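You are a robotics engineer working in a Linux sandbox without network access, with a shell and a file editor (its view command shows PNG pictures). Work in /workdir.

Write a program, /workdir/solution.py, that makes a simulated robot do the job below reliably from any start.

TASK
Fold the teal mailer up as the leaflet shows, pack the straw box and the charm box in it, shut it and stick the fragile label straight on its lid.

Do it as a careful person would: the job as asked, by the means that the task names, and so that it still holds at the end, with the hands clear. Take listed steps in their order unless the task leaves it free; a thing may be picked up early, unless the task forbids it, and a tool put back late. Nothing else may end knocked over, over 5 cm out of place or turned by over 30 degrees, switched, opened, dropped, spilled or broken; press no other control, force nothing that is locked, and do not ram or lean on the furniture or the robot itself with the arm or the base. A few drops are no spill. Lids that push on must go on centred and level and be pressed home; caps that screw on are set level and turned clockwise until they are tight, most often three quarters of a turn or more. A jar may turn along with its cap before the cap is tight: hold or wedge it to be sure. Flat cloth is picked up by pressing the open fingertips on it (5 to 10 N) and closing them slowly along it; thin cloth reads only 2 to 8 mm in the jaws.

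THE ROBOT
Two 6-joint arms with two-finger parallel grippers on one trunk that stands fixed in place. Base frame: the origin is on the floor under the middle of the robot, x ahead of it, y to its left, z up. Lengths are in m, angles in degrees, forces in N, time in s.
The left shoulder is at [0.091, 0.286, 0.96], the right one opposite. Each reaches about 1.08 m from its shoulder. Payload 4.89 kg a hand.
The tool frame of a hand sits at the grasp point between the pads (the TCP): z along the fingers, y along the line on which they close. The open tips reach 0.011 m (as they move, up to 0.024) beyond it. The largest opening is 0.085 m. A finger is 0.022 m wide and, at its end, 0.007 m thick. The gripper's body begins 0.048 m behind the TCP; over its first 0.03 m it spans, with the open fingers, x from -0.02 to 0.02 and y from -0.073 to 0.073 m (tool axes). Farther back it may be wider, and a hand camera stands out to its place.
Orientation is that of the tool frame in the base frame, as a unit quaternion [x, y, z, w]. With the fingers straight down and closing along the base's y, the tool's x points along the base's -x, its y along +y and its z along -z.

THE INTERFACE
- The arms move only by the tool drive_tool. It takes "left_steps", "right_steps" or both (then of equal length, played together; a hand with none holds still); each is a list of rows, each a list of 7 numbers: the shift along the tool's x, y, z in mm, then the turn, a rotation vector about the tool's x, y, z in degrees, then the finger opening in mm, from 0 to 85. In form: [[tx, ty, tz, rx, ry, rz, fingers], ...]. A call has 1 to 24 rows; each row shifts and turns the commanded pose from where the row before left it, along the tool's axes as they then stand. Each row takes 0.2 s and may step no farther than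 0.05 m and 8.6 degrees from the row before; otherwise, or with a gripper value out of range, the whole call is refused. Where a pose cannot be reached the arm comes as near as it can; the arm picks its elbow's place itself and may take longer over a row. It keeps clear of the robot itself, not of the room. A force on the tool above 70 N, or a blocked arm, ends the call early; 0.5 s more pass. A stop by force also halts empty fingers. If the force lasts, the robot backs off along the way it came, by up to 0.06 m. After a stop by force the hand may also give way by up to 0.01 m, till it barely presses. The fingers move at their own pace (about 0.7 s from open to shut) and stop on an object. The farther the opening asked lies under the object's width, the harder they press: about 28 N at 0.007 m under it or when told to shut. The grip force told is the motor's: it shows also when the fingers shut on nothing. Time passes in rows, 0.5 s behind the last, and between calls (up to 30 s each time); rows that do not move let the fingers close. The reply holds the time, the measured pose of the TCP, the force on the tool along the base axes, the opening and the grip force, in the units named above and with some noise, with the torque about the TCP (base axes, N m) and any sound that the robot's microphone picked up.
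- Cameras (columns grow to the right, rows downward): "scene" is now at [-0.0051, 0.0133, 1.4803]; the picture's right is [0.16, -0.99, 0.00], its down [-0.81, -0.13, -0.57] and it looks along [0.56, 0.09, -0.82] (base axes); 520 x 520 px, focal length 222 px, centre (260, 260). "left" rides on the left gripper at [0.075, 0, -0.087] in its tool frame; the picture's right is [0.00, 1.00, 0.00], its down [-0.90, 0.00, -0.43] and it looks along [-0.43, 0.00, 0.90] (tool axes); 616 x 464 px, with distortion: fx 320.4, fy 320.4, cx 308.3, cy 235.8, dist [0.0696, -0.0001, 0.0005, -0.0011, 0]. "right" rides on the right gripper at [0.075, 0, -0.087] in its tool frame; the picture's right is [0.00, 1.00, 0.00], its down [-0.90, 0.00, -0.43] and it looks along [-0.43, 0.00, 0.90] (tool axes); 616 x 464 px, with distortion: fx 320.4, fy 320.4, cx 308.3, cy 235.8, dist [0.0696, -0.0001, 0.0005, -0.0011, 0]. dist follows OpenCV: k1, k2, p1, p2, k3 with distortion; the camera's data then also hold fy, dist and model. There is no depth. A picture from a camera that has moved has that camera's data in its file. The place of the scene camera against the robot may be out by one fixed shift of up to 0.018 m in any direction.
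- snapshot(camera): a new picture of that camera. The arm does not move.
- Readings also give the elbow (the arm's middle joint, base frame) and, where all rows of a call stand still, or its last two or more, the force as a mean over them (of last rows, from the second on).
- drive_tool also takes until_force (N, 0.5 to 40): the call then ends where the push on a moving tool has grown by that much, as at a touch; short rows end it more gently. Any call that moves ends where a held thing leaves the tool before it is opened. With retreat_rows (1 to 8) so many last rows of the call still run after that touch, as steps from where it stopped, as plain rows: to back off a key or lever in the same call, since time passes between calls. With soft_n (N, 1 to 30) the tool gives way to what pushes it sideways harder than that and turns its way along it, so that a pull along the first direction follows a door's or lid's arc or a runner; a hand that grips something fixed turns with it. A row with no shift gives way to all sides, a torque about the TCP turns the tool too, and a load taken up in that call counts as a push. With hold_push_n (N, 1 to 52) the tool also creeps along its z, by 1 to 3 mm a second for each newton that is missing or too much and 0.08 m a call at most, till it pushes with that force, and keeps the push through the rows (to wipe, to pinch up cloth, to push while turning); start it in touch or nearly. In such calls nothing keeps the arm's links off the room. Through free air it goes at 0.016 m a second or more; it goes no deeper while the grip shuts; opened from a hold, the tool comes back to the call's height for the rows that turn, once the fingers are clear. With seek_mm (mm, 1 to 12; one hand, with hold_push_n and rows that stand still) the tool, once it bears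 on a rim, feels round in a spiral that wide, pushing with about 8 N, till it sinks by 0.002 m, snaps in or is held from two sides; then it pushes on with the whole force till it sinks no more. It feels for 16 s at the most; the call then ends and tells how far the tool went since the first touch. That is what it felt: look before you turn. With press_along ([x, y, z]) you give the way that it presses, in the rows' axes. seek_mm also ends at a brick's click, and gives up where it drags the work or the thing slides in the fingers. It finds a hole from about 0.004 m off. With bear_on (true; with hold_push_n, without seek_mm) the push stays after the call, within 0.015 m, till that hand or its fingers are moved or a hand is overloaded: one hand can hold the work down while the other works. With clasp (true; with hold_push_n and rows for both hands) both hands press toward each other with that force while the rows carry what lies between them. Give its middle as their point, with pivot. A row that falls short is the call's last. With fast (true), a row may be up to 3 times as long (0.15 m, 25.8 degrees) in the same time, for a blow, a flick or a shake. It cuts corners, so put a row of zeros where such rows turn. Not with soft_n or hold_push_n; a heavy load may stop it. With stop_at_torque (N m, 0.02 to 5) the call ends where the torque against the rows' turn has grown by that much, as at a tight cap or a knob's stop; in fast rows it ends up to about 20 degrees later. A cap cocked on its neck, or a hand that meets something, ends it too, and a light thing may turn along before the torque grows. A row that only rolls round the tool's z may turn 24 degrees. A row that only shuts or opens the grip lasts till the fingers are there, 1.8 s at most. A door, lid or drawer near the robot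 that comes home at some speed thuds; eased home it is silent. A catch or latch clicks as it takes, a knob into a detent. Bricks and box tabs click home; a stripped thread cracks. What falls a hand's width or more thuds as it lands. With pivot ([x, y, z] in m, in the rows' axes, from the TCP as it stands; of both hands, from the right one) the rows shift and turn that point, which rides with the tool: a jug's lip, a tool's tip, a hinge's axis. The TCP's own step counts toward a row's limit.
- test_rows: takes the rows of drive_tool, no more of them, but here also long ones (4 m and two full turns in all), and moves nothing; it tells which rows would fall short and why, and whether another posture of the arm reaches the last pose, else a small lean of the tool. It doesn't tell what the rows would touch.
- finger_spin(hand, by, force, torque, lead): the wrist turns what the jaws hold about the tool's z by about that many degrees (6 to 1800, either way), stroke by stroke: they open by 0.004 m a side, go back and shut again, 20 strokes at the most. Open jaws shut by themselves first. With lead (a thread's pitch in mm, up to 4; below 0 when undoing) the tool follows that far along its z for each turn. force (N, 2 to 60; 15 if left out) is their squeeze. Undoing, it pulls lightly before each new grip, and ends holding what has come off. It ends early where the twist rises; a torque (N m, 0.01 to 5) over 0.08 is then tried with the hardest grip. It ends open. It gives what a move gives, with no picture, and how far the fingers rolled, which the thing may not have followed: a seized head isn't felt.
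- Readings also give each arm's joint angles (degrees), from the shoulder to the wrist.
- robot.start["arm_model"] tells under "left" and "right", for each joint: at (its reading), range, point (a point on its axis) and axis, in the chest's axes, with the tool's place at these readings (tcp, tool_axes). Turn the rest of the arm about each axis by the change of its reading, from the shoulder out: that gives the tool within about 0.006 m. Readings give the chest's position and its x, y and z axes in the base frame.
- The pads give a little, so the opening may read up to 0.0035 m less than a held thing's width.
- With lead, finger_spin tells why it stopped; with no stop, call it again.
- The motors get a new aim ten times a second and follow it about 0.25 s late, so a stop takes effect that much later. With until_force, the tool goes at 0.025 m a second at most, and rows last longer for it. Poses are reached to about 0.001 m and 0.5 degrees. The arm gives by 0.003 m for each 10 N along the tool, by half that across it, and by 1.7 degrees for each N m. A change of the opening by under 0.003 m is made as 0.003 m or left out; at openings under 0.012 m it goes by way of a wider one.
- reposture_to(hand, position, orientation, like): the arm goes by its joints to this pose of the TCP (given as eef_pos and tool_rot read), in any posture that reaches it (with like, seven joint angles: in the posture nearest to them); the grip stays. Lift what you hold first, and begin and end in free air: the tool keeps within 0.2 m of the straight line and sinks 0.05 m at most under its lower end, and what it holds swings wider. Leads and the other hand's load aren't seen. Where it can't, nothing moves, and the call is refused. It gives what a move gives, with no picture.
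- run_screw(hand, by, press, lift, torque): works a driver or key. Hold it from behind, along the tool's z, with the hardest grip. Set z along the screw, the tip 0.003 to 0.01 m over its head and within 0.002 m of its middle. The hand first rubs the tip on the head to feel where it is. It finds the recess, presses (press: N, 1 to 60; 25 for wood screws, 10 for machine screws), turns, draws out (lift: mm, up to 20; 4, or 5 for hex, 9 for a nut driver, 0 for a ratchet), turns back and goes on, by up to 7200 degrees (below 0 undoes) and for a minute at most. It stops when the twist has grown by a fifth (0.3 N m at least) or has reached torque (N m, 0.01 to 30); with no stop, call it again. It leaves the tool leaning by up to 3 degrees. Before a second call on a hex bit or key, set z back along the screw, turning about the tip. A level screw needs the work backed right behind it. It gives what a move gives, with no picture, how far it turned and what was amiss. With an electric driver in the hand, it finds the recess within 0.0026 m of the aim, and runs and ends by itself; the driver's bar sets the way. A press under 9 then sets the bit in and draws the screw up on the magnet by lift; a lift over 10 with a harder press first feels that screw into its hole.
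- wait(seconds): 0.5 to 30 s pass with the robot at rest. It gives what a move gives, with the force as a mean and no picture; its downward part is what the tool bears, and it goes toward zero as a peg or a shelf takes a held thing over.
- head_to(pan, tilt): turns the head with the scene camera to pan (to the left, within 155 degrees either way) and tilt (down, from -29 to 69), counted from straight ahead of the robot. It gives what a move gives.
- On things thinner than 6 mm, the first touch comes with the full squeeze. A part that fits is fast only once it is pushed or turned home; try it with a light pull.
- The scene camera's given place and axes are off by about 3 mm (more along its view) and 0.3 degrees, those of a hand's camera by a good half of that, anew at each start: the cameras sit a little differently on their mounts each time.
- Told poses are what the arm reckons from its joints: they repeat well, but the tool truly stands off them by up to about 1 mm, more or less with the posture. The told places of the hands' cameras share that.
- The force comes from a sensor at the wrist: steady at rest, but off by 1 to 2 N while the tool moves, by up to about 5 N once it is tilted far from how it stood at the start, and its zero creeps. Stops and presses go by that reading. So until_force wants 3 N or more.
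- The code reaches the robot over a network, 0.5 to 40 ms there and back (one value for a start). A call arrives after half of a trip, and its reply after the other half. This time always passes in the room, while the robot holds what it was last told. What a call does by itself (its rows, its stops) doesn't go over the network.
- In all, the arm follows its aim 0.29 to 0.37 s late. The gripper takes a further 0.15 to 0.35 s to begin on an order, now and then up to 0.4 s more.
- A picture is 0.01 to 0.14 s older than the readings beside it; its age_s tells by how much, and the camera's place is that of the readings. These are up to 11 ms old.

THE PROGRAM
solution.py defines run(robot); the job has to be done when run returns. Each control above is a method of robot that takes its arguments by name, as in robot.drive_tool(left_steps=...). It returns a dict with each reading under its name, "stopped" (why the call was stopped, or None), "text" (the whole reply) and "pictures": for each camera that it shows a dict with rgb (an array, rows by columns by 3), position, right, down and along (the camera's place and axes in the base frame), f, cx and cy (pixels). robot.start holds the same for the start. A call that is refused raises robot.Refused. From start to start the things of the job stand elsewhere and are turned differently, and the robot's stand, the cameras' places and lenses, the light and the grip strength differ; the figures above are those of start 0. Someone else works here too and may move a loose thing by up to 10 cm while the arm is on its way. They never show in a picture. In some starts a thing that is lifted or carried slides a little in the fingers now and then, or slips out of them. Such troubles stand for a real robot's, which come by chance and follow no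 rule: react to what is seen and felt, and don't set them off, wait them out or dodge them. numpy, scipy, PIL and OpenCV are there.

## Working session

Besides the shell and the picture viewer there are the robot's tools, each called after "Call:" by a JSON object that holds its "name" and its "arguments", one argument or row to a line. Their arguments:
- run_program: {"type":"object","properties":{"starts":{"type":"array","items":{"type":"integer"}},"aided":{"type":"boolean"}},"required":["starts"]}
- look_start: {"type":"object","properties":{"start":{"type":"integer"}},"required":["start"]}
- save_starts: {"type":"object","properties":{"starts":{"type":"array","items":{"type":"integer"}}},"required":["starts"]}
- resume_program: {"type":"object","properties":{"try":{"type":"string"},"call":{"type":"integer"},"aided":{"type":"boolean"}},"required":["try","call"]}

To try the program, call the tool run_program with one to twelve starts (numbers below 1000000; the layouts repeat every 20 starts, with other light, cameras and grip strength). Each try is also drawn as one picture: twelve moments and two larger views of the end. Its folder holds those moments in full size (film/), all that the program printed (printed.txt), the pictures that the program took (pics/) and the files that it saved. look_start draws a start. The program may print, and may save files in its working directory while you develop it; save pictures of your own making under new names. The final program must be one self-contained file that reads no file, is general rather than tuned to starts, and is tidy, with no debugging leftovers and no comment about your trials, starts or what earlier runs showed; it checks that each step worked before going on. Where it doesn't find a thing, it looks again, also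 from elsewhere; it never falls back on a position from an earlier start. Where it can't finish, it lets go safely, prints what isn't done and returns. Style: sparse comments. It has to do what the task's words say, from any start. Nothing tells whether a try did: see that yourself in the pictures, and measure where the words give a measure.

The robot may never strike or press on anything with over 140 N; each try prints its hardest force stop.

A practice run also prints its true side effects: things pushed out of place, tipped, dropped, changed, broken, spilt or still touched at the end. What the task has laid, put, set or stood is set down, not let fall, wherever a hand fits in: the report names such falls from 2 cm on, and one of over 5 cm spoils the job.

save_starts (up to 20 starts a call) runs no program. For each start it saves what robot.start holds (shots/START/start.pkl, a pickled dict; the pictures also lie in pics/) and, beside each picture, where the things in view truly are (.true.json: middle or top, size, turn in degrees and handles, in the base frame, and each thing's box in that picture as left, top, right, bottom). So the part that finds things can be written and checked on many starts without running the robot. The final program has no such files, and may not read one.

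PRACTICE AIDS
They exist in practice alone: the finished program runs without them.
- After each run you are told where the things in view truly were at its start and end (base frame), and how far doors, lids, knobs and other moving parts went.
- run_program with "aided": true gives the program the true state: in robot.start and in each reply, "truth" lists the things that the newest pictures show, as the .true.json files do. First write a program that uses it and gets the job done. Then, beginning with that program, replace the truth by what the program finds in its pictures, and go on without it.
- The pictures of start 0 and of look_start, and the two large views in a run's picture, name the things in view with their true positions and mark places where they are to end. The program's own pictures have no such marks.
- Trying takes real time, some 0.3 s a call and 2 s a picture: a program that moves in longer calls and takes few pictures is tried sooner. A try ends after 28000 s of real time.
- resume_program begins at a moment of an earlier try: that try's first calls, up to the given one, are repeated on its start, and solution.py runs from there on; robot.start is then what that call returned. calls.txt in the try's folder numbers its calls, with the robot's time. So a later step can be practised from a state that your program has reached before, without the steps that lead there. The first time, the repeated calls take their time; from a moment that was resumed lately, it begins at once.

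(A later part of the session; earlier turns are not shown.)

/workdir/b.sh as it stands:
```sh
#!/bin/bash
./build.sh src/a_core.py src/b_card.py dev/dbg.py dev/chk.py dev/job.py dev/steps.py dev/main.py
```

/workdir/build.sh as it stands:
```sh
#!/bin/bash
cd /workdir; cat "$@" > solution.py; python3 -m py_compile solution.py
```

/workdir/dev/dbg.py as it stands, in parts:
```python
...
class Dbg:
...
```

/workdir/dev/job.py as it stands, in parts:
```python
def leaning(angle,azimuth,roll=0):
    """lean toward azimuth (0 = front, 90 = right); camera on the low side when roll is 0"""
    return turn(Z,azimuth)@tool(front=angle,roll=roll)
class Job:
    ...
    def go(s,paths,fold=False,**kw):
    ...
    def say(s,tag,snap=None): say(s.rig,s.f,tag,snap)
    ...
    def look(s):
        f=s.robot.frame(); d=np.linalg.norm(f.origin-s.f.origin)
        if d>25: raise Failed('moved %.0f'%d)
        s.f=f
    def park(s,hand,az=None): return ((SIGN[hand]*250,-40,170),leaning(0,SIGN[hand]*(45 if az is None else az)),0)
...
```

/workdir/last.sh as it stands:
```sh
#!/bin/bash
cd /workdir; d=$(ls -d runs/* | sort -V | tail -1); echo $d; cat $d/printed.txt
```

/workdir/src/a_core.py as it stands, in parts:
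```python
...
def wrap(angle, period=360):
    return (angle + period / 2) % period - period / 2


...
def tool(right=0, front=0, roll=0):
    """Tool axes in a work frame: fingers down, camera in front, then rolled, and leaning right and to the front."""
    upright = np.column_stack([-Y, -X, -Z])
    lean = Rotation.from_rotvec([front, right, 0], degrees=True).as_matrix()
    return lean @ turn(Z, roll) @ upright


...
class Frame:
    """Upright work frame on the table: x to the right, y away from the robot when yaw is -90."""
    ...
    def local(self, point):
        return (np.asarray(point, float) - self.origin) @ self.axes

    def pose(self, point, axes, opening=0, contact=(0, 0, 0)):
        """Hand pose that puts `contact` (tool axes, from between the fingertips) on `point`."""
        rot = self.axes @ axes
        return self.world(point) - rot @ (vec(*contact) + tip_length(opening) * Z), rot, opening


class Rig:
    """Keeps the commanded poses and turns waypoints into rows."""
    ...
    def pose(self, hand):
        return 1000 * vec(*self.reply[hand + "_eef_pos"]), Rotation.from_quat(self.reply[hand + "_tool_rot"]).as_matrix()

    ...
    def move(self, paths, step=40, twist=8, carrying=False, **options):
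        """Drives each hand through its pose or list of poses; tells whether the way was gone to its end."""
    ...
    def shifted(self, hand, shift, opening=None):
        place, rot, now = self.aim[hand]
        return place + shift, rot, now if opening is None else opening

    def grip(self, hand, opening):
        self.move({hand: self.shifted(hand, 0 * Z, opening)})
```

Call:
{"name": "resume_program", "arguments": {
  "try": "037_start10",
  "call": 162,
  "aided": true
}}

```text
start 10: the program ran to its end; ended at 358 s after 20 calls; force stops 0; side effects: order box left side is still touched; order box left inner is still touched; picture: runs/038_start10/film.png
truly, at the start (base frame, m): teal mailer middle [0.615, 0.034, 0.741], turned -86.0 degrees; straw box middle [0.575, 0.396, 0.749], turned -69.0 degrees; teal mailer inside top [0.619, 0.034, 0.743], turned -86.0 degrees; charm box middle [0.681, 0.387, 0.75], turned -96.0 degrees; fragile label middle [0.612, -0.296, 0.815], turned -103.0 degrees; teal mailer right front ear middle [0.528, -0.108, 0.741], turned to -0.0 degrees (shut 90.0, open 0.0); teal mailer right wall top middle [0.629, -0.142, 0.741], turned to 0.0 degrees (shut 90.0, open 0.0); teal mailer right outer wall middle [0.626, -0.107, 0.741], turned to 0.0 degrees (shut 90.0, open 0.0); teal mailer right inner wall middle [0.631, -0.178, 0.741], turned to 0.0 degrees (shut 90.0, open 0.0); label feeder middle [0.649, -0.305, 0.777], turned -103.0 degrees; teal mailer front wall middle [0.517, 0.026, 0.741], turned to 0.0 degrees (shut 90.0, open 0.0); teal mailer right back ear middle [0.723, -0.093, 0.741], turned to 0.0 degrees (shut 90.0, open 0.0); teal mailer left front ear middle [0.507, 0.161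, 0.741], turned to -0.0 degrees (shut 90.0, open 0.0); teal mailer left inner wall middle [0.599, 0.246, 0.741], turned to 0.0 degrees (shut 90.0, open 0.0); teal mailer left wall top middle [0.602, 0.21, 0.741], turned to 0.0 degrees (shut 90.0, open 0.0); teal mailer left outer wall middle [0.604, 0.175, 0.741], turned to 0.0 degrees (shut 90.0, open 0.0)
truly, at the end (base frame, m): teal mailer middle [0.519, 0.024, 0.742], turned -92.0 degrees; straw box middle [0.575, 0.396, 0.749], turned -69.0 degrees; teal mailer inside top [0.523, 0.024, 0.743], turned -92.0 degrees; charm box middle [0.681, 0.387, 0.75], turned -96.0 degrees; fragile label middle [0.612, -0.296, 0.815], turned -103.0 degrees; teal mailer left wall top middle [0.523, 0.129, 0.807], turned to 80.4 degrees (shut 90.0, open 0.0); teal mailer right inner wall middle [0.515, -0.077, 0.774], turned to 88.0 degrees (shut 90.0, open 0.0); teal mailer right outer wall middle [0.515, -0.084, 0.774], turned to 89.6 degrees (shut 90.0, open 0.0); teal mailer left inner wall middle [0.523, 0.126, 0.776], turned to 100.0 degrees (shut 90.0, open 0.0); teal mailer left outer wall middle [0.523, 0.133, 0.774], turned to 90.0 degrees (shut 90.0, open 0.0); teal mailer right wall top middle [0.515, -0.081, 0.806], turned to 91.4 degrees (shut 90.0, open 0.0); teal mailer left front ear middle [0.487, 0.131, 0.773], turned to 89.6 degrees (shut 90.0, open 0.0); teal mailer right front ear middle [0.479, -0.079, 0.773], turned to 89.6 degrees (shut 90.0, open 0.0); teal mailer left lid wing middle [0.591, 0.143, 0.873], turned to 3.3 degrees (shut 90.0, open 0.0); teal mailer right lid wing middle [0.58, -0.099, 0.873], turned to 8.0 degrees (shut 90.0, open 0.0); teal mailer back wall middle [0.586, 0.022,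 0.774], turned to 89.2 degrees (shut 90.0, open 0.0)
truly, parts that move: teal mailer right front ear turns from 90 (shut) to 0 (open) degrees: -0 at the start, -0 to 93.1 on the way, 89.6 at the end; teal mailer right wall top turns from 90 (shut) to 0 (open) degrees: 0 at the start, 0 to 98.9 on the way, 91.4 at the end; teal mailer right outer wall turns from 90 (shut) to 0 (open) degrees: 0 at the start, 0 to 90.4 on the way, 89.6 at the end; teal mailer right inner wall turns from 90 (shut) to 0 (open) degrees: 0 at the start, 0 to 110.7 on the way, 88 at the end; teal mailer front wall turns from 90 (shut) to 0 (open) degrees: 0 at the start, 0 to 90.2 on the way, 90.2 at the end; teal mailer right back ear turns from 90 (shut) to 0 (open) degrees: 0 at the start, 0 to 95.3 on the way, 95.3 at the end; teal mailer left front ear turns from 90 (shut) to 0 (open) degrees: -0 at the start, -0 to 90 on the way, 89.6 at the end; teal mailer left inner wall turns from 90 (shut) to 0 (open) degrees: 0 at the start, 0 to 100 on the way, 100 at the end
10 r[100  -4  56] F[-0.5  1.4  6.2] w22 | [519, 25, 741] -92 t0 fw=90 lfe=90 liw=100 llw=3 low=90 lwt=80 rfe=93 riw=50 rlw=8 row=89 rwt=73
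#7 (72, 50, 46) | l[-105    0   37] F[-0.1  1.7  7.2] w10 r[85 -4 32] F[-0.2  2.4  4.1] w55 | [519, 25, 742] -92 t0 fw=90 lfe=90 liw=100 llw=3 low=90 lwt=80 rfe=93 riw=45 rlw=8 row=90 rwt=74
   >> 8 stopped in row 6 (right hand): the held thing left the tool; the commanded pose is now the measured one
   STOP 8 stopped in row 6 (right hand): the held thing left the tool; the commanded pose is now the measured one
#9 (72, 86, 46) | l[-106    0   37] F[-0.1 -1.   1.4] w10 r[96 -5 24] F[0.3 2.  3.3] w26 | [519, 25, 742] -92 t0 fw=90 lfe=90 liw=100 llw=3 low=90 lwt=80 rfe=93 riw=58 rlw=8 row=90 rwt=99
#10 upright | l[-105    0   37] F[ 0.7 -0.1  0.5] w10 r[98 -5 24] F[-0.4  0.6  0.3] w29 | [519, 24, 742] -92 t0 fw=90 lfe=90 liw=100 llw=3 low=90 lwt=80 rfe=92 riw=58 rlw=8 row=90 rwt=98
#11 13 | l[-103    0   37] F[ 5.8 -0.1  0.8] w10 r[104  -5  26] F[-5.7 -0.   1.2] w17 | [519, 22, 742] -92 t0 fw=90 lfe=90 liw=100 llw=3 low=90 lwt=81 rfe=92 riw=96 rlw=8 row=90 rwt=74
#13 squeezed | l[-105    0   37] F[-0.3  0.2  0.5] w10 r[105  -5  26] F[0.7 0.9 2.7] w9 | [519, 25, 742] -92 t0 fw=90 lfe=90 liw=100 llw=3 low=90 lwt=80 rfe=90 riw=111 rlw=8 row=90 rwt=70
#15 leant | l[-105    0   37] F[0.8 0.3 1.2] w10 r[106  30  24] F[-0.8  0.1  3.2] w13 | [519, 24, 742] -92 t0 bw=88 lfe=90 liw=100 llw=3 low=90 lwt=80 rfe=90 riw=102 rlw=8 row=90 rwt=77
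   >> 16 heard: click, click
#16 palm | l[-105    0   37] F[0.2 1.2 1.2] w10 r[104  29  11] F[-1.  -3.1 31.7] w13 | [519, 25, 742] -92 t0 bw=89 lfe=90 liw=100 llw=3 low=90 lwt=80 rfe=90 riw=88 rlw=8 row=90 rwt=92
#17 squeezed | l[-105    0   37] F[-0.1  2.3  0.6] w10 r[105  29  12] F[ 2.1 -4.5 29.8] w9 | [519, 25, 742] -92 t0 bw=89 lfe=90 liw=100 llw=3 low=90 lwt=80 rfe=90 riw=87 rlw=8 row=90 rwt=93
#18 eased | l[-105    0   37] F[0.7 0.9 1.4] w10 r[105  29  12] F[-1.3 -1.   6.5] w10 | [519, 25, 742] -92 t0 bw=89 lfe=90 liw=100 llw=3 low=90 lwt=80 rfe=90 riw=88 rlw=8 row=90 rwt=92
None ['clock: 356.2', 'head pan, tilt: [6.1, 53.6]']
#19 seated | l[-105    0   37] F[1.2 0.5 1.5] w10 r[105  30  20] F[-1.5  0.3  2.9] w16 | [519, 24, 742] -92 t0 bw=89 lfe=90 liw=100 llw=3 low=90 lwt=80 rfe=90 riw=88 rlw=8 row=90 rwt=91
#20 end | l[-105    0   37] F[1.2 0.5 1.5] w10 r[105  30  20] F[-1.5  0.3  2.9] w16 | [519, 24, 742] -92 t0 bw=89 lfe=90 liw=100 llw=3 low=90 lwt=80 rfe=90 riw=88 rlw=8 row=90 rwt=91
```

```bash
cd /workdir && ./last.sh | cut -c1-200 | head -9
```

```text
runs/038_start10
#0 start | l[-105    0   37] F[-0.9  0.2  7.9] w10 r[257  -3 100] F[-0.6  0.7 -1. ] w0 | [519, 25, 741] -92 t0 bw=88 fw=90 lbe=90 lfe=90 liw=100 llw=3 low=90 lwt=80 riw=22 rlw=8
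#1 under | l[-105    0   37] F[ 0.  -0.3 10.4] w10 r[234  -5   9] F[-0.2  3.6  3.1] w0 | [519, 25, 741] -92 t0 bw=88 fw=90 lbe=90 lfe=90 liw=100 llw=3 low=90 lwt=80 riw=23 row=1
#2 outer up | l[-105    1   37] F[-0.9 -0.7 12.2] w10 r[88 -4 97] F[-0.4  4.   5.2] w0 | [519, 25, 741] -92 t0 lbe=90 lfe=90 liw=100 llw=3 low=90 lwt=80 rbe=95 rfe=93 riw=38 rlw=8 row=87
#4 opened | l[-105    0   37] F[-1.6  0.1 12.1] w10 r[110  -4  75] F[-0.7  2.6  6.5] w31 | [519, 25, 741] -92 t0 fw=90 lfe=90 liw=100 llw=3 low=90 lwt=80 rfe=93 riw=36 rlw=8 row=89 rwt=9
#5 (50, 40, 14) | l[-106    0   37] F[-1.3  1.5 10.1] w10 r[99 -4 64] F[-1.8  4.1  9.3] w29 | [519, 25, 741] -92 t0 fw=90 lfe=90 liw=100 llw=3 low=90 lwt=80 rfe=93 riw=49 rlw=8 row=90 rwt=33
#6 (90, 40, 14) | l[-106    0   37] F[-0.5  1.7  9.7] w10 r[100  -4  56] F[-0.5  1.4  6.2] w22 | [519, 25, 741] -92 t0 fw=90 lfe=90 liw=100 llw=3 low=90 lwt=80 rfe=93 riw=50 rlw=8 row=89 rwt=73
#7 (72, 50, 46) | l[-105    0   37] F[-0.1  1.7  7.2] w10 r[85 -4 32] F[-0.2  2.4  4.1] w55 | [519, 25, 742] -92 t0 fw=90 lfe=90 liw=100 llw=3 low=90 lwt=80 rfe=93 riw=45 rlw=8 row=90 rwt=74
   >> 8 stopped in row 6 (right hand): the held thing left the tool; the commanded pose is now the measured one
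```

```bash
cd /workdir
python3 - <<'E'
import json,numpy as np
for s in range(20):
    T={t['name']:t for t in json.load(open(f'shots/{s}/pics/000_scene.true.json'))['things']}
    o=[s]
    for k in ('teal mailer','straw box','charm box','fragile label','label feeder'):
        t=T.get(k); o.append('%s %s %d'%(k[:5],[round(1000*v) for v in t['centre'][:2]],t['yaw']) if t else k[:5]+' -')
    print(*o,[k for k in T if not k.startswith('teal mailer') and k not in('straw box','charm box','fragile label','label feeder')])
E
cat >> dev/steps.py <<'E'
def thing(s,name):
    t=s.robot.truth[name]; return Frame([1000*t['centre'][0],1000*t['centre'][1],740],wrap(t['yaw']+90,180)-90)
def pack(s,name,az,width,place):
    h='left'; f=thing(s,name); V=leaning(0,az); wide=min(85,width+25); rig=s.rig
    rig.move({h:[s.f.pose(*s.park(h)),f.pose((0,0,120),V,wide),f.pose((0,0,30),V,wide),f.pose((0,0,7),V,wide)]}); s.say('at '+name)
    rig.move({h:f.pose((0,0,7),V,width)[:2]+(width-8,)}); s.say('gripped %.1f'%rig.reply[h+'_gripper_force'])
    def held(fr,p): return fr.pose(p,V,width)[:2]+(width-8,)
    x,y=place
    ok=rig.move({h:[held(f,(0,0,30)),held(f,(0,0,110)),held(s.f,(-150,y-40,110)),held(s.f,(x,y-20,105)),held(s.f,(x,y-3,85))]},carrying=True); s.say('over %s'%ok,h)
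    rig.move({h:[held(s.f,(x,y-3,35)),held(s.f,(x,y,18)),held(s.f,(x,y,10))]},carrying=True,step=20); s.say('down')
    rig.grip(h,width+7); s.say('released')
    s.go({h:[((x,y-2,35),V,width+7),((x,y-4,90),V,width+7),((x-10,y-30,110),V,width+7)]}); s.say('up',h)
    print(s.f.local(thing(s,name).origin),thing(s,name).yaw-s.f.yaw)
def nudge(s):
    h='left'; V=tool()
    s.go({h:[((-8,-45,110),V,0),((-8,-45,80),V,0)]}); s.go({h:[((-8,-45,80),V,45),((-8,-45,30),V,45),((-8,-45,8),V,45)]}); s.go({h:((-8,-3,8),V,45)},step=8)
    s.go({h:[((-8,-12,8),V,45),((-8,-20,100),V,45)]}); s.say('nudged',h); print(s.f.local(thing(s,'straw box').origin),thing(s,'straw box').yaw-s.f.yaw)
E
cat > dev/main.py <<'E'
def run(robot):
    robot=Dbg(robot); j=Job(robot)
    j.rig.aim['right']=j.rig.shifted('right',0*Z,16); j.rig.aim['left']=j.rig.shifted('left',0*Z,0)
    j.rig.grip('left',25)
    j.go({'right':[((105,0,100),tool(front=20),20),j.park('right')],'left':[((-105,0,100),tool(),25),j.park('left')]}); j.look(); j.say('free','scene')
    pack(j,'straw box',-90,45,(-8,-6)); j.look(); nudge(j); j.look()
    pack(j,'charm box',0,70,(0,-22)); j.go({'left':j.park('left')}); j.say('packed','scene')
E
./b.sh; tail -1 runs/038_start10/calls.txt
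```

```text
0 teal  [733, 76] -67 straw [725, 464] -110 charm [823, 427] -103 fragi [782, -246] -106 label [819, -257] -106 []
1 teal  [563, 28] -76 straw [581, 426] -95 charm [663, 394] -95 fragi [637, -301] -88 label [674, -300] -88 []
2 teal  [711, 32] -53 straw [717, 426] -75 charm [816, 376] -94 fragi [786, -310] -91 label [824, -311] -91 []
3 teal  [591, 1] -119 straw [566, 287] -103 charm [653, 298] -100 fragi [638, -398] -97 label - []
4 teal  [634, 23] -63 straw [635, 314] -94 charm [715, 318] -95 fragi [678, -409] -104 label - []
5 teal  [706, 31] -64 straw [680, 402] -81 charm [793, 376] -118 fragi [747, -333] -86 label [785, -330] -86 []
6 teal  [547, -10] -60 straw [523, 354] -92 charm [628, 352] -81 fragi [578, -358] -76 label [615, -349] -76 []
7 teal  [768, -139] -23 straw [660, 310] -90 charm [770, 290] -90 fragi [722, -410] -90 label [760, -410] -90 ['teal t-shirt']
8 teal  [696, -21] -52 straw [665, 379] -69 charm [787, 348] -104 fragi [724, -361] -66 label [759, -346] -66 ['teal t-shirt']
9 teal  [671, 25] -83 straw [688, 370] -77 charm [789, 320] -86 fragi [742, -390] -83 label [780, -386] -83 []
10 teal  [615, 34] -86 straw [575, 396] -69 charm [681, 387] -96 fragi [612, -296] -103 label [649, -305] -103 []
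11 teal  [559, -88] -92 straw [583, 241] -104 charm [674, 220] -96 fragi [596, -451] -75 label [632, -441] -75 []
12 teal  [573, -19] -99 straw [635, 299] -102 charm [740, 297] -88 fragi [673, -436] -77 label - []
13 teal  [644, -22] -159 straw [623, 331] -102 charm [733, 280] -75 fragi [693, -417] -81 label [730, -411] -81 []
14 teal  [705, -138] -112 straw [660, 268] -96 charm [789, 211] -66 fragi [695, -460] -101 label [732, -468] -101 []
15 teal  [664, -10] -97 straw [663, 371] -106 charm [761, 339] -115 fragi [707, -349] -88 label [745, -348] -88 []
16 teal  [697, -58] -110 straw [688, 284] -93 charm [760, 261] -96 fragi [714, -431] -93 label - ['teal t-shirt']
17 teal  [769, -3] -23 straw [727, 433] -87 charm [849, 391] -115 fragi [756, -328] -83 label [793, -324] -83 []
18 teal  [670, -127] -109 straw [665, 253] -73 charm [771, 263] -84 fragi [726, -495] -64 label [760, -478] -64 ['teal t-shirt']
19 teal  [719, -37] -127 straw [637, 347] -74 charm [744, 370] -95 fragi [692, -360] -106 label [728, -370] -106 ['teal t-shirt']
182 357.7 s snapshot
```

Call:
{"name": "resume_program", "arguments": {
  "try": "038_start10",
  "call": 182,
  "aided": true
}}

```text
start 10: the program ran to its end; ended at 399 s after 26 calls; force stops 0; side effects: none; picture: runs/039_start10/film.png
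truly, at the start (base frame, m): teal mailer middle [0.615, 0.034, 0.741], turned -86.0 degrees; straw box middle [0.575, 0.396, 0.749], turned -69.0 degrees; teal mailer inside top [0.619, 0.034, 0.743], turned -86.0 degrees; charm box middle [0.681, 0.387, 0.75], turned -96.0 degrees; fragile label middle [0.612, -0.296, 0.815], turned -103.0 degrees; teal mailer right front ear middle [0.528, -0.108, 0.741], turned to -0.0 degrees (shut 90.0, open 0.0); teal mailer right wall top middle [0.629, -0.142, 0.741], turned to 0.0 degrees (shut 90.0, open 0.0); teal mailer right outer wall middle [0.626, -0.107, 0.741], turned to 0.0 degrees (shut 90.0, open 0.0); teal mailer right inner wall middle [0.631, -0.178, 0.741], turned to 0.0 degrees (shut 90.0, open 0.0); label feeder middle [0.649, -0.305, 0.777], turned -103.0 degrees; teal mailer front wall middle [0.517, 0.026, 0.741], turned to 0.0 degrees (shut 90.0, open 0.0); teal mailer right back ear middle [0.723, -0.093, 0.741], turned to 0.0 degrees (shut 90.0, open 0.0); teal mailer left front ear middle [0.507, 0.161, 0.741], turned to -0.0 degrees (shut 90.0, open 0.0); teal mailer left inner wall middle [0.599, 0.246, 0.741], turned to 0.0 degrees (shut 90.0, open 0.0); teal mailer left wall top middle [0.602, 0.21, 0.741], turned to 0.0 degrees (shut 90.0, open 0.0); teal mailer left outer wall middle [0.604, 0.175, 0.741], turned to 0.0 degrees (shut 90.0, open 0.0)
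truly, at the end (base frame, m): teal mailer middle [0.522, 0.024, 0.741], turned -92.0 degrees; straw box middle [0.548, 0.031, 0.752], turned -92.0 degrees; teal mailer inside top [0.526, 0.024, 0.743], turned -92.0 degrees; charm box middle [0.591, 0.408, 0.75], turned -95.0 degrees; fragile label middle [0.612, -0.296, 0.815], turned -103.0 degrees; teal mailer right lid wing middle [0.583, -0.099, 0.873], turned to 8.1 degrees (shut 90.0, open 0.0); teal mailer left lid wing middle [0.594, 0.143, 0.873], turned to 3.3 degrees (shut 90.0, open 0.0); teal mailer right wall top middle [0.518, -0.081, 0.806], turned to 91.4 degrees (shut 90.0, open 0.0); teal mailer left wall top middle [0.526, 0.129, 0.807], turned to 80.2 degrees (shut 90.0, open 0.0); teal mailer right outer wall middle [0.518, -0.084, 0.774], turned to 89.6 degrees (shut 90.0, open 0.0); teal mailer left front ear middle [0.49, 0.131, 0.773], turned to 89.6 degrees (shut 90.0, open 0.0); teal mailer left outer wall middle [0.526, 0.133, 0.774], turned to 89.7 degrees (shut 90.0, open 0.0); teal mailer left inner wall middle [0.526, 0.126, 0.776], turned to 99.1 degrees (shut 90.0, open 0.0); teal mailer right inner wall middle [0.518, -0.077, 0.774], turned to 88.0 degrees (shut 90.0, open 0.0); label feeder middle [0.649, -0.305, 0.777], turned -103.0 degrees; teal mailer tuck flap middle [0.592, 0.022, 0.965], turned to 1.0 degrees (shut 90.0, open 0.0)
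truly, parts that move: teal mailer right front ear turns from 90 (shut) to 0 (open) degrees: -0 at the start, -0 to 93.1 on the way, 89.6 at the end; teal mailer right wall top turns from 90 (shut) to 0 (open) degrees: 0 at the start, 0 to 98.9 on the way, 91.4 at the end; teal mailer right outer wall turns from 90 (shut) to 0 (open) degrees: 0 at the start, 0 to 90.4 on the way, 89.6 at the end; teal mailer right inner wall turns from 90 (shut) to 0 (open) degrees: 0 at the start, 0 to 110.7 on the way, 88 at the end; teal mailer front wall turns from 90 (shut) to 0 (open) degrees: 0 at the start, 0 to 90.2 on the way, 90.2 at the end; teal mailer right back ear turns from 90 (shut) to 0 (open) degrees: 0 at the start, 0 to 95.3 on the way, 89.6 at the end; teal mailer left front ear turns from 90 (shut) to 0 (open) degrees: -0 at the start, -0 to 89.8 on the way, 89.6 at the end; teal mailer left inner wall turns from 90 (shut) to 0 (open) degrees: 0 at the start, 0 to 100 on the way, 99.1 at the end
-0.2  1. ] w45 r[251 -39 170] F[-0.4 -0.1 -0.4] w0 | [519, 24, 741] -92 t0 llw=3 low=90 lwt=80 rbe=90 rfe=90 riw=88 rlw=8 row=90 rwt=91 tf=1
#7 over True | l[ -8 -10  85] F[-0.1  0.4  0. ] w45 r[250 -39 170] F[ 0.1  0.2 -0.2] w0 | [519, 24, 741] -92 t0 bw=89 fw=90 liw=99 llw=3 low=90 lwt=80 rfe=90 riw=88 row=90 rwt=91
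#8 down | l[-8 -7 11] F[ 0.2 -0.4  3.1] w45 r[250 -39 170] F[-0.2  0.3  0. ] w0 | [519, 24, 741] -92 t0 bw=89 fw=90 liw=99 low=90 lwt=80 rbe=90 rfe=90 riw=88 row=90 rwt=91
#9 released | l[-8 -7 11] F[ 1.  -0.2  1.6] w52 r[250 -39 170] F[0.1 0.3 0. ] w0 | [518, 24, 741] -92 t0 bw=89 fw=90 liw=99 low=90 lwt=80 rbe=90 rfe=90 riw=88 row=90 rwt=91
   near 10 left (3, 'link54', 'front', 0, 16)
#11 up | l[-18 -36 110] F[ 0.4 -0.3  0.3] w52 r[250 -39 170] F[-0.1  0.3 -0.1] w0 | [518, 24, 741] -92 t0 bw=89 fw=90 lfe=90 liw=99 llw=3 low=90 lwt=80 riw=88 rwt=91 tf=1
[-8.7 -7.7  0. ] 0.3385227252716021
   near 13 left (5, 'link60', 'front', 11, 12)
   near 14 left (5, 'link60', 'front', 0, 7)
#16 nudged | l[ -8 -21 101] F[0.4 0.3 1.4] w45 r[250 -38 170] F[-0.2  0.7 -0.3] w0 | [522, 24, 741] -92 t0 bw=89 fw=90 lfe=90 liw=99 low=90 lwt=80 rfe=90 riw=88 rwt=91 tf=1
[-8. 30.  0.] 0.19258257004550217
#17 at charm box | l[-367  147    9] F[1.  0.  0.6] w85 r[250 -43 170] F[-0.2 -0.  -0.6] w0 | [522, 24, 741] -92 t0 llw=3 rbe=90 rfe=90 riw=88 rlw=8 row=90 rwt=91 tf=1
#18 gripped 0.1 | l[-368  147    7] F[0.2 0.3 1. ] w62 r[250 -43 170] F[-0.4  0.2 -0.7] w0 | [522, 24, 741] -92 t0 llw=3 rbe=90 rfe=90 riw=88 rlw=8 row=90 rwt=91 tf=1
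#20 over True | l[  1 -26  83] F[ 0.7 -0.8  1.4] w62 r[250 -43 170] F[-0.3  0.1 -0.2] w0 | [522, 24, 741] -92 t0 bw=89 fw=90 lfe=90 liw=99 low=90 lwt=80 rfe=90 riw=88 row=90 rwt=91
#21 down | l[  0 -22   8] F[0.9 0.5 1.3] w62 r[250 -43 170] F[-0.6 -0.  -0.4] w0 | [522, 24, 741] -92 t0 bw=89 fw=90 lfe=90 liw=99 low=90 lwt=80 rbe=90 rfe=90 riw=88 row=90 rwt=91
#22 released | l[  0 -22  13] F[0.5 0.3 0.9] w77 r[250 -43 170] F[-0.3  0.1 -0.4] w0 | [522, 24, 741] -92 t0 bw=89 fw=90 lfe=90 liw=99 low=90 lwt=80 rbe=90 rfe=90 riw=88 row=90 rwt=91
#24 up | l[-10 -53 110] F[-0.   0.4  1. ] w77 r[250 -43 170] F[-0.5 -0.1 -0.8] w0 | [522, 24, 741] -92 t0 bw=89 fw=90 lfe=90 liw=99 low=90 lwt=80 rfe=90 riw=88 row=90 rwt=91
[-385.8   55.     0. ] -2.963873388653923
#26 packed | l[-250  -41  171] F[ 0.  -0.8  0.9] w0 r[250 -43 170] F[-0.6  0.2 -0.6] w0 | [522, 24, 741] -92 t0 lfe=90 liw=99 llw=3 low=90 lwt=80 rbe=90 rfe=90 riw=88 rlw=8 row=90 rwt=91
```

```bash
cd /workdir && ls && cat b.sh last.sh v.sh && cat src/a_core.py src/b_card.py
```

```text
__pycache__
b.sh
build.sh
dev
last.sh
pics
runs
shots
solution.py
src
start0
tools
v.sh
view
#!/bin/bash
./build.sh src/a_core.py src/b_card.py dev/dbg.py dev/chk.py dev/job.py dev/steps.py dev/main.py
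#!/bin/bash
cd /workdir; d=$(ls -d runs/* | sort -V | tail -1); echo $d; cat $d/printed.txt
#!/bin/bash
# v.sh [n] : montage of last n pictures of last run
d=$(ls -d runs/* | sort -V | tail -1); n=${1:-4}
CROP=${CROP:-150,150,370,316} python3 tools/mont.py view/a.png ${2:-2} ${3:-0.9} $(ls $d/pics/*.png | sort -V | tail -$n)
"""Folds the teal mailer, packs both boxes, shuts it and labels it. Lengths are in mm, angles in degrees."""
import re

import cv2
import numpy as np
from scipy import ndimage
from scipy.optimize import least_squares
from scipy.spatial.transform import Rotation

HANDS = ("left", "right")
SIGN = {"left": -1, "right": 1}
OTHER = {"left": "right", "right": "left"}
X, Y, Z = np.eye(3)


class Failed(Exception):
    pass


def vec(*values):
    return np.array(values, float)


def unit(v):
    return np.asarray(v, float) / np.linalg.norm(v)


def sin(angle):
    return np.sin(np.radians(angle))


def cos(angle):
    return np.cos(np.radians(angle))


def wrap(angle, period=360):
    return (angle + period / 2) % period - period / 2


def turn(axis, angle):
    return Rotation.from_rotvec(unit(axis) * angle, degrees=True).as_matrix()


def tool(right=0, front=0, roll=0):
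    """Tool axes in a work frame: fingers down, camera in front, then rolled, and leaning right and to the front."""
    upright = np.column_stack([-Y, -X, -Z])
    lean = Rotation.from_rotvec([front, right, 0], degrees=True).as_matrix()
    return lean @ turn(Z, roll) @ upright


def tip_length(opening):
    """How far the fingertips reach beyond the TCP."""
    return np.sqrt(57.5 ** 2 - (opening / 2 - 5.7) ** 2) - 33


class Frame:
    """Upright work frame on the table: x to the right, y away from the robot when yaw is -90."""

    def __init__(self, origin, yaw):
        self.origin = np.array(origin, float)
        self.yaw = float(yaw)
        self.axes = turn(Z, yaw)

    def world(self, point):
        return self.origin + np.asarray(point, float) @ self.axes.T

    def local(self, point):
        return (np.asarray(point, float) - self.origin) @ self.axes

    def pose(self, point, axes, opening=0, contact=(0, 0, 0)):
        """Hand pose that puts `contact` (tool axes, from between the fingertips) on `point`."""
        rot = self.axes @ axes
        return self.world(point) - rot @ (vec(*contact) + tip_length(opening) * Z), rot, opening


class Rig:
    """Keeps the commanded poses and turns waypoints into rows."""

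    def __init__(self, robot):
        self.robot = robot
        self.reply = robot.start
        self.short = False
        self.clicks = 0
        self.aim = {h: (*self.pose(h), min(85.0, self.opening(h))) for h in HANDS}

    def pose(self, hand):
        return 1000 * vec(*self.reply[hand + "_eef_pos"]), Rotation.from_quat(self.reply[hand + "_tool_rot"]).as_matrix()

    def opening(self, hand):
        return 1000 * self.reply[hand + "_gripper_width"]

    def force(self, hand):
        return vec(*self.reply[hand + "_ft_force"])

    def tip(self, hand):
        place, rot = self.pose(hand)
        return place + rot[:, 2] * tip_length(self.opening(hand))

    def _note(self, reply):
        self.reply = reply
        self.clicks += sum(line.count("click") for line in reply["text"].splitlines() if line.startswith("heard"))

    def wait(self, seconds=0.5):
        self._note(self.robot.wait(seconds=seconds))

    def picture(self, camera):
        return self.robot.snapshot(camera=camera)["pictures"][camera]

    def _steps(self, paths, step, twist):
        steps = {h: [self.aim[h]] for h in paths}
        for legs in zip(*paths.values()):
            spans, count = {}, 1
            for hand, (place, rot, opening) in zip(paths, legs):
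                start, start_rot, _ = steps[hand][-1]
                swing = Rotation.from_matrix(start_rot.T @ rot).as_rotvec()
                spans[hand] = start, start_rot, place - start, swing, opening
                count = max(count, np.linalg.norm(place - start) / step, np.degrees(np.linalg.norm(swing)) / twist)
            count = int(np.ceil(count - 1e-6))
            for hand, (start, start_rot, shift, swing, opening) in spans.items():
                for part in np.arange(1, count + 1) / count:
                    rot = start_rot @ Rotation.from_rotvec(swing * part).as_matrix()
                    steps[hand].append((start + shift * part, rot, opening))
        return steps

    @staticmethod
    def _rows(steps):
        return [[*map(float, ra.T @ (pb - pa)), *map(float, Rotation.from_matrix(ra.T @ rb).as_rotvec(degrees=True)),
                 float(opening)] for (pa, ra, _), (pb, rb, opening) in zip(steps, steps[1:])]

    def move(self, paths, step=40, twist=8, carrying=False, **options):
        """Drives each hand through its pose or list of poses; tells whether the way was gone to its end."""
        paths = {h: p if isinstance(p, list) else [p] for h, p in paths.items()}
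        steps = self._steps(paths, step, twist)
        count = len(next(iter(steps.values()))) - 1
        for first in range(0, count, 24):
            part = {h: s[first:first + 25] for h, s in steps.items()}
            self._note(self.robot.drive_tool(**{h + "_steps": self._rows(s) for h, s in part.items()}, **options))
            self.aim.update({h: s[-1] for h, s in part.items()})
            stopped, meant = self.reply["stopped"], dict(self.aim)
            short = [h for h in paths if h + " hand out of reach" in self.reply["text"]]
            self.settle(*(HANDS if stopped else paths if "hold_push_n" in options else short))
            self.short = bool(short)
            if stopped and "held thing left" in stopped and not carrying and not short:
                # card that gives way between the jaws reads like a lost load
                done = min(count, first + int(re.search(r"row (\d+)", stopped).group(1)))
                rest = {h: steps[h][done:] if h in steps else [meant[h]] * (count + 1 - done) for h in HANDS}
                return self.move(rest, step, twist, **options)
            if stopped or short:
                return False
        return True

    def settle(self, *hands):
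        for hand in hands:
            self.aim[hand] = (*self.pose(hand), self.aim[hand][2])

    def shifted(self, hand, shift, opening=None):
        place, rot, now = self.aim[hand]
        return place + shift, rot, now if opening is None else opening

    def grip(self, hand, opening):
        self.move({hand: self.shifted(hand, 0 * Z, opening)})
CARD = 3.0
FINGER = np.array([(x, y * half, -back) for back, half in [(0, 3.8), *((b, 7.5) for b in range(2, 40))]
                   for x in (-11, 11) for y in (-1, 1)])


def mirrored(outline):
    return [*outline, *((-x, y) for x, y in reversed(outline))]


def blank():
    """Panels of the flat mailer: parent, a point on the crease, the way the panel lies from it, and its outline."""
    panels = {"floor": (None, (0, 0), Y, mirrored([(108.3, -66.5), (108.3, 66.5)])),
              "front": ("floor", (0, -66.5), -Y, mirrored([(11, -131.5), (104.8, -131.5), (104.8, -66.5)])),
              "back": ("floor", (0, 66.5), Y, mirrored([(104.8, 66.5), (104.8, 131.5)])),
              "lid": ("back", (0, 131.5), Y, mirrored([(97.3, 131.5), (97.3, 261.2)])),
              "tuck": ("lid", (0, 261.2), Y, mirrored([(93, 261.2), (93, 300), (87, 314), (73, 320)]))}
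    for side in HANDS:
        g = SIGN[side]
        flaps = {"outer": ("floor", 108.3, [(108.3, -68), (173.3, -68), (173.3, 68), (108.3, 68)]),
                 "top": (side + " outer", 173.3, [(173.3, -68), (180, -68), (180, 68), (173.3, 68)]),
                 "inner": (side + " top", 180, [(180, -63), (243.5, -61), (243.5, 61), (180, 63)]),
                 "wing": ("lid", 97.3, [(97.3, 133), (154, 187), (154, 233), (97.3, 253)])}
        for wall, end in (("front", -1), ("back", 1)):
            ear = [(104.8, 69), (168, 69), (168, 113), (143, 127), (104.8, 130)]
            flaps[wall + " ear"] = (wall, 104.8, [(x, end * y) for x, y in ear])
        for name, (parent, crease, outline) in flaps.items():
            panels[side + " " + name] = (parent, (g * crease, 0), g * X, [(g * x, y) for x, y in outline])
    return panels


PANELS = blank()


def spread(angles):
    """For each panel, the turn and shift that take its flat points (z from mid-card) into the mailer's frame."""
    placed = {None: (np.eye(3), CARD / 2 * Z)}
    for name, (parent, crease, out, _) in PANELS.items():
        rot, shift = placed[parent]
        fold, pivot = turn(np.cross(out, Z), angles.get(name, 0)), vec(*crease, 0)
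        placed[name] = rot @ fold, shift + rot @ (pivot - fold @ pivot)
    return placed


class Crease:
    """A fold line and the panel beyond it, which lies along `out` when flat and folds toward `up`."""

    def __init__(self, base, out, reach, half, up=Z):
        self.base, self.out, self.up, self.reach, self.half = vec(*base), out, up, reach, half
        self.along = np.cross(up, out)
        self.along *= np.sign(self.along @ (1, 1, 9))

    def axes(self, angle):
        return np.array([self.out * cos(angle) + self.up * sin(angle), self.along,
                         self.up * cos(angle) - self.out * sin(angle)])

    def behind(self, angle, radius, offset, axes, gap=0):
        """Where the shut fingertips stand when they touch the panel's outer face at that fold angle."""
        panel = self.axes(angle)
        points = FINGER @ axes.T @ panel.T + (radius, offset, 0)
        under = (points[:, 0] <= self.reach) & (np.abs(points[:, 1]) <= self.half)
        height = points[under, 2].max() if under.any() else 0
        return self.base + vec(radius, offset, -CARD / 2 - gap - height) @ panel
```

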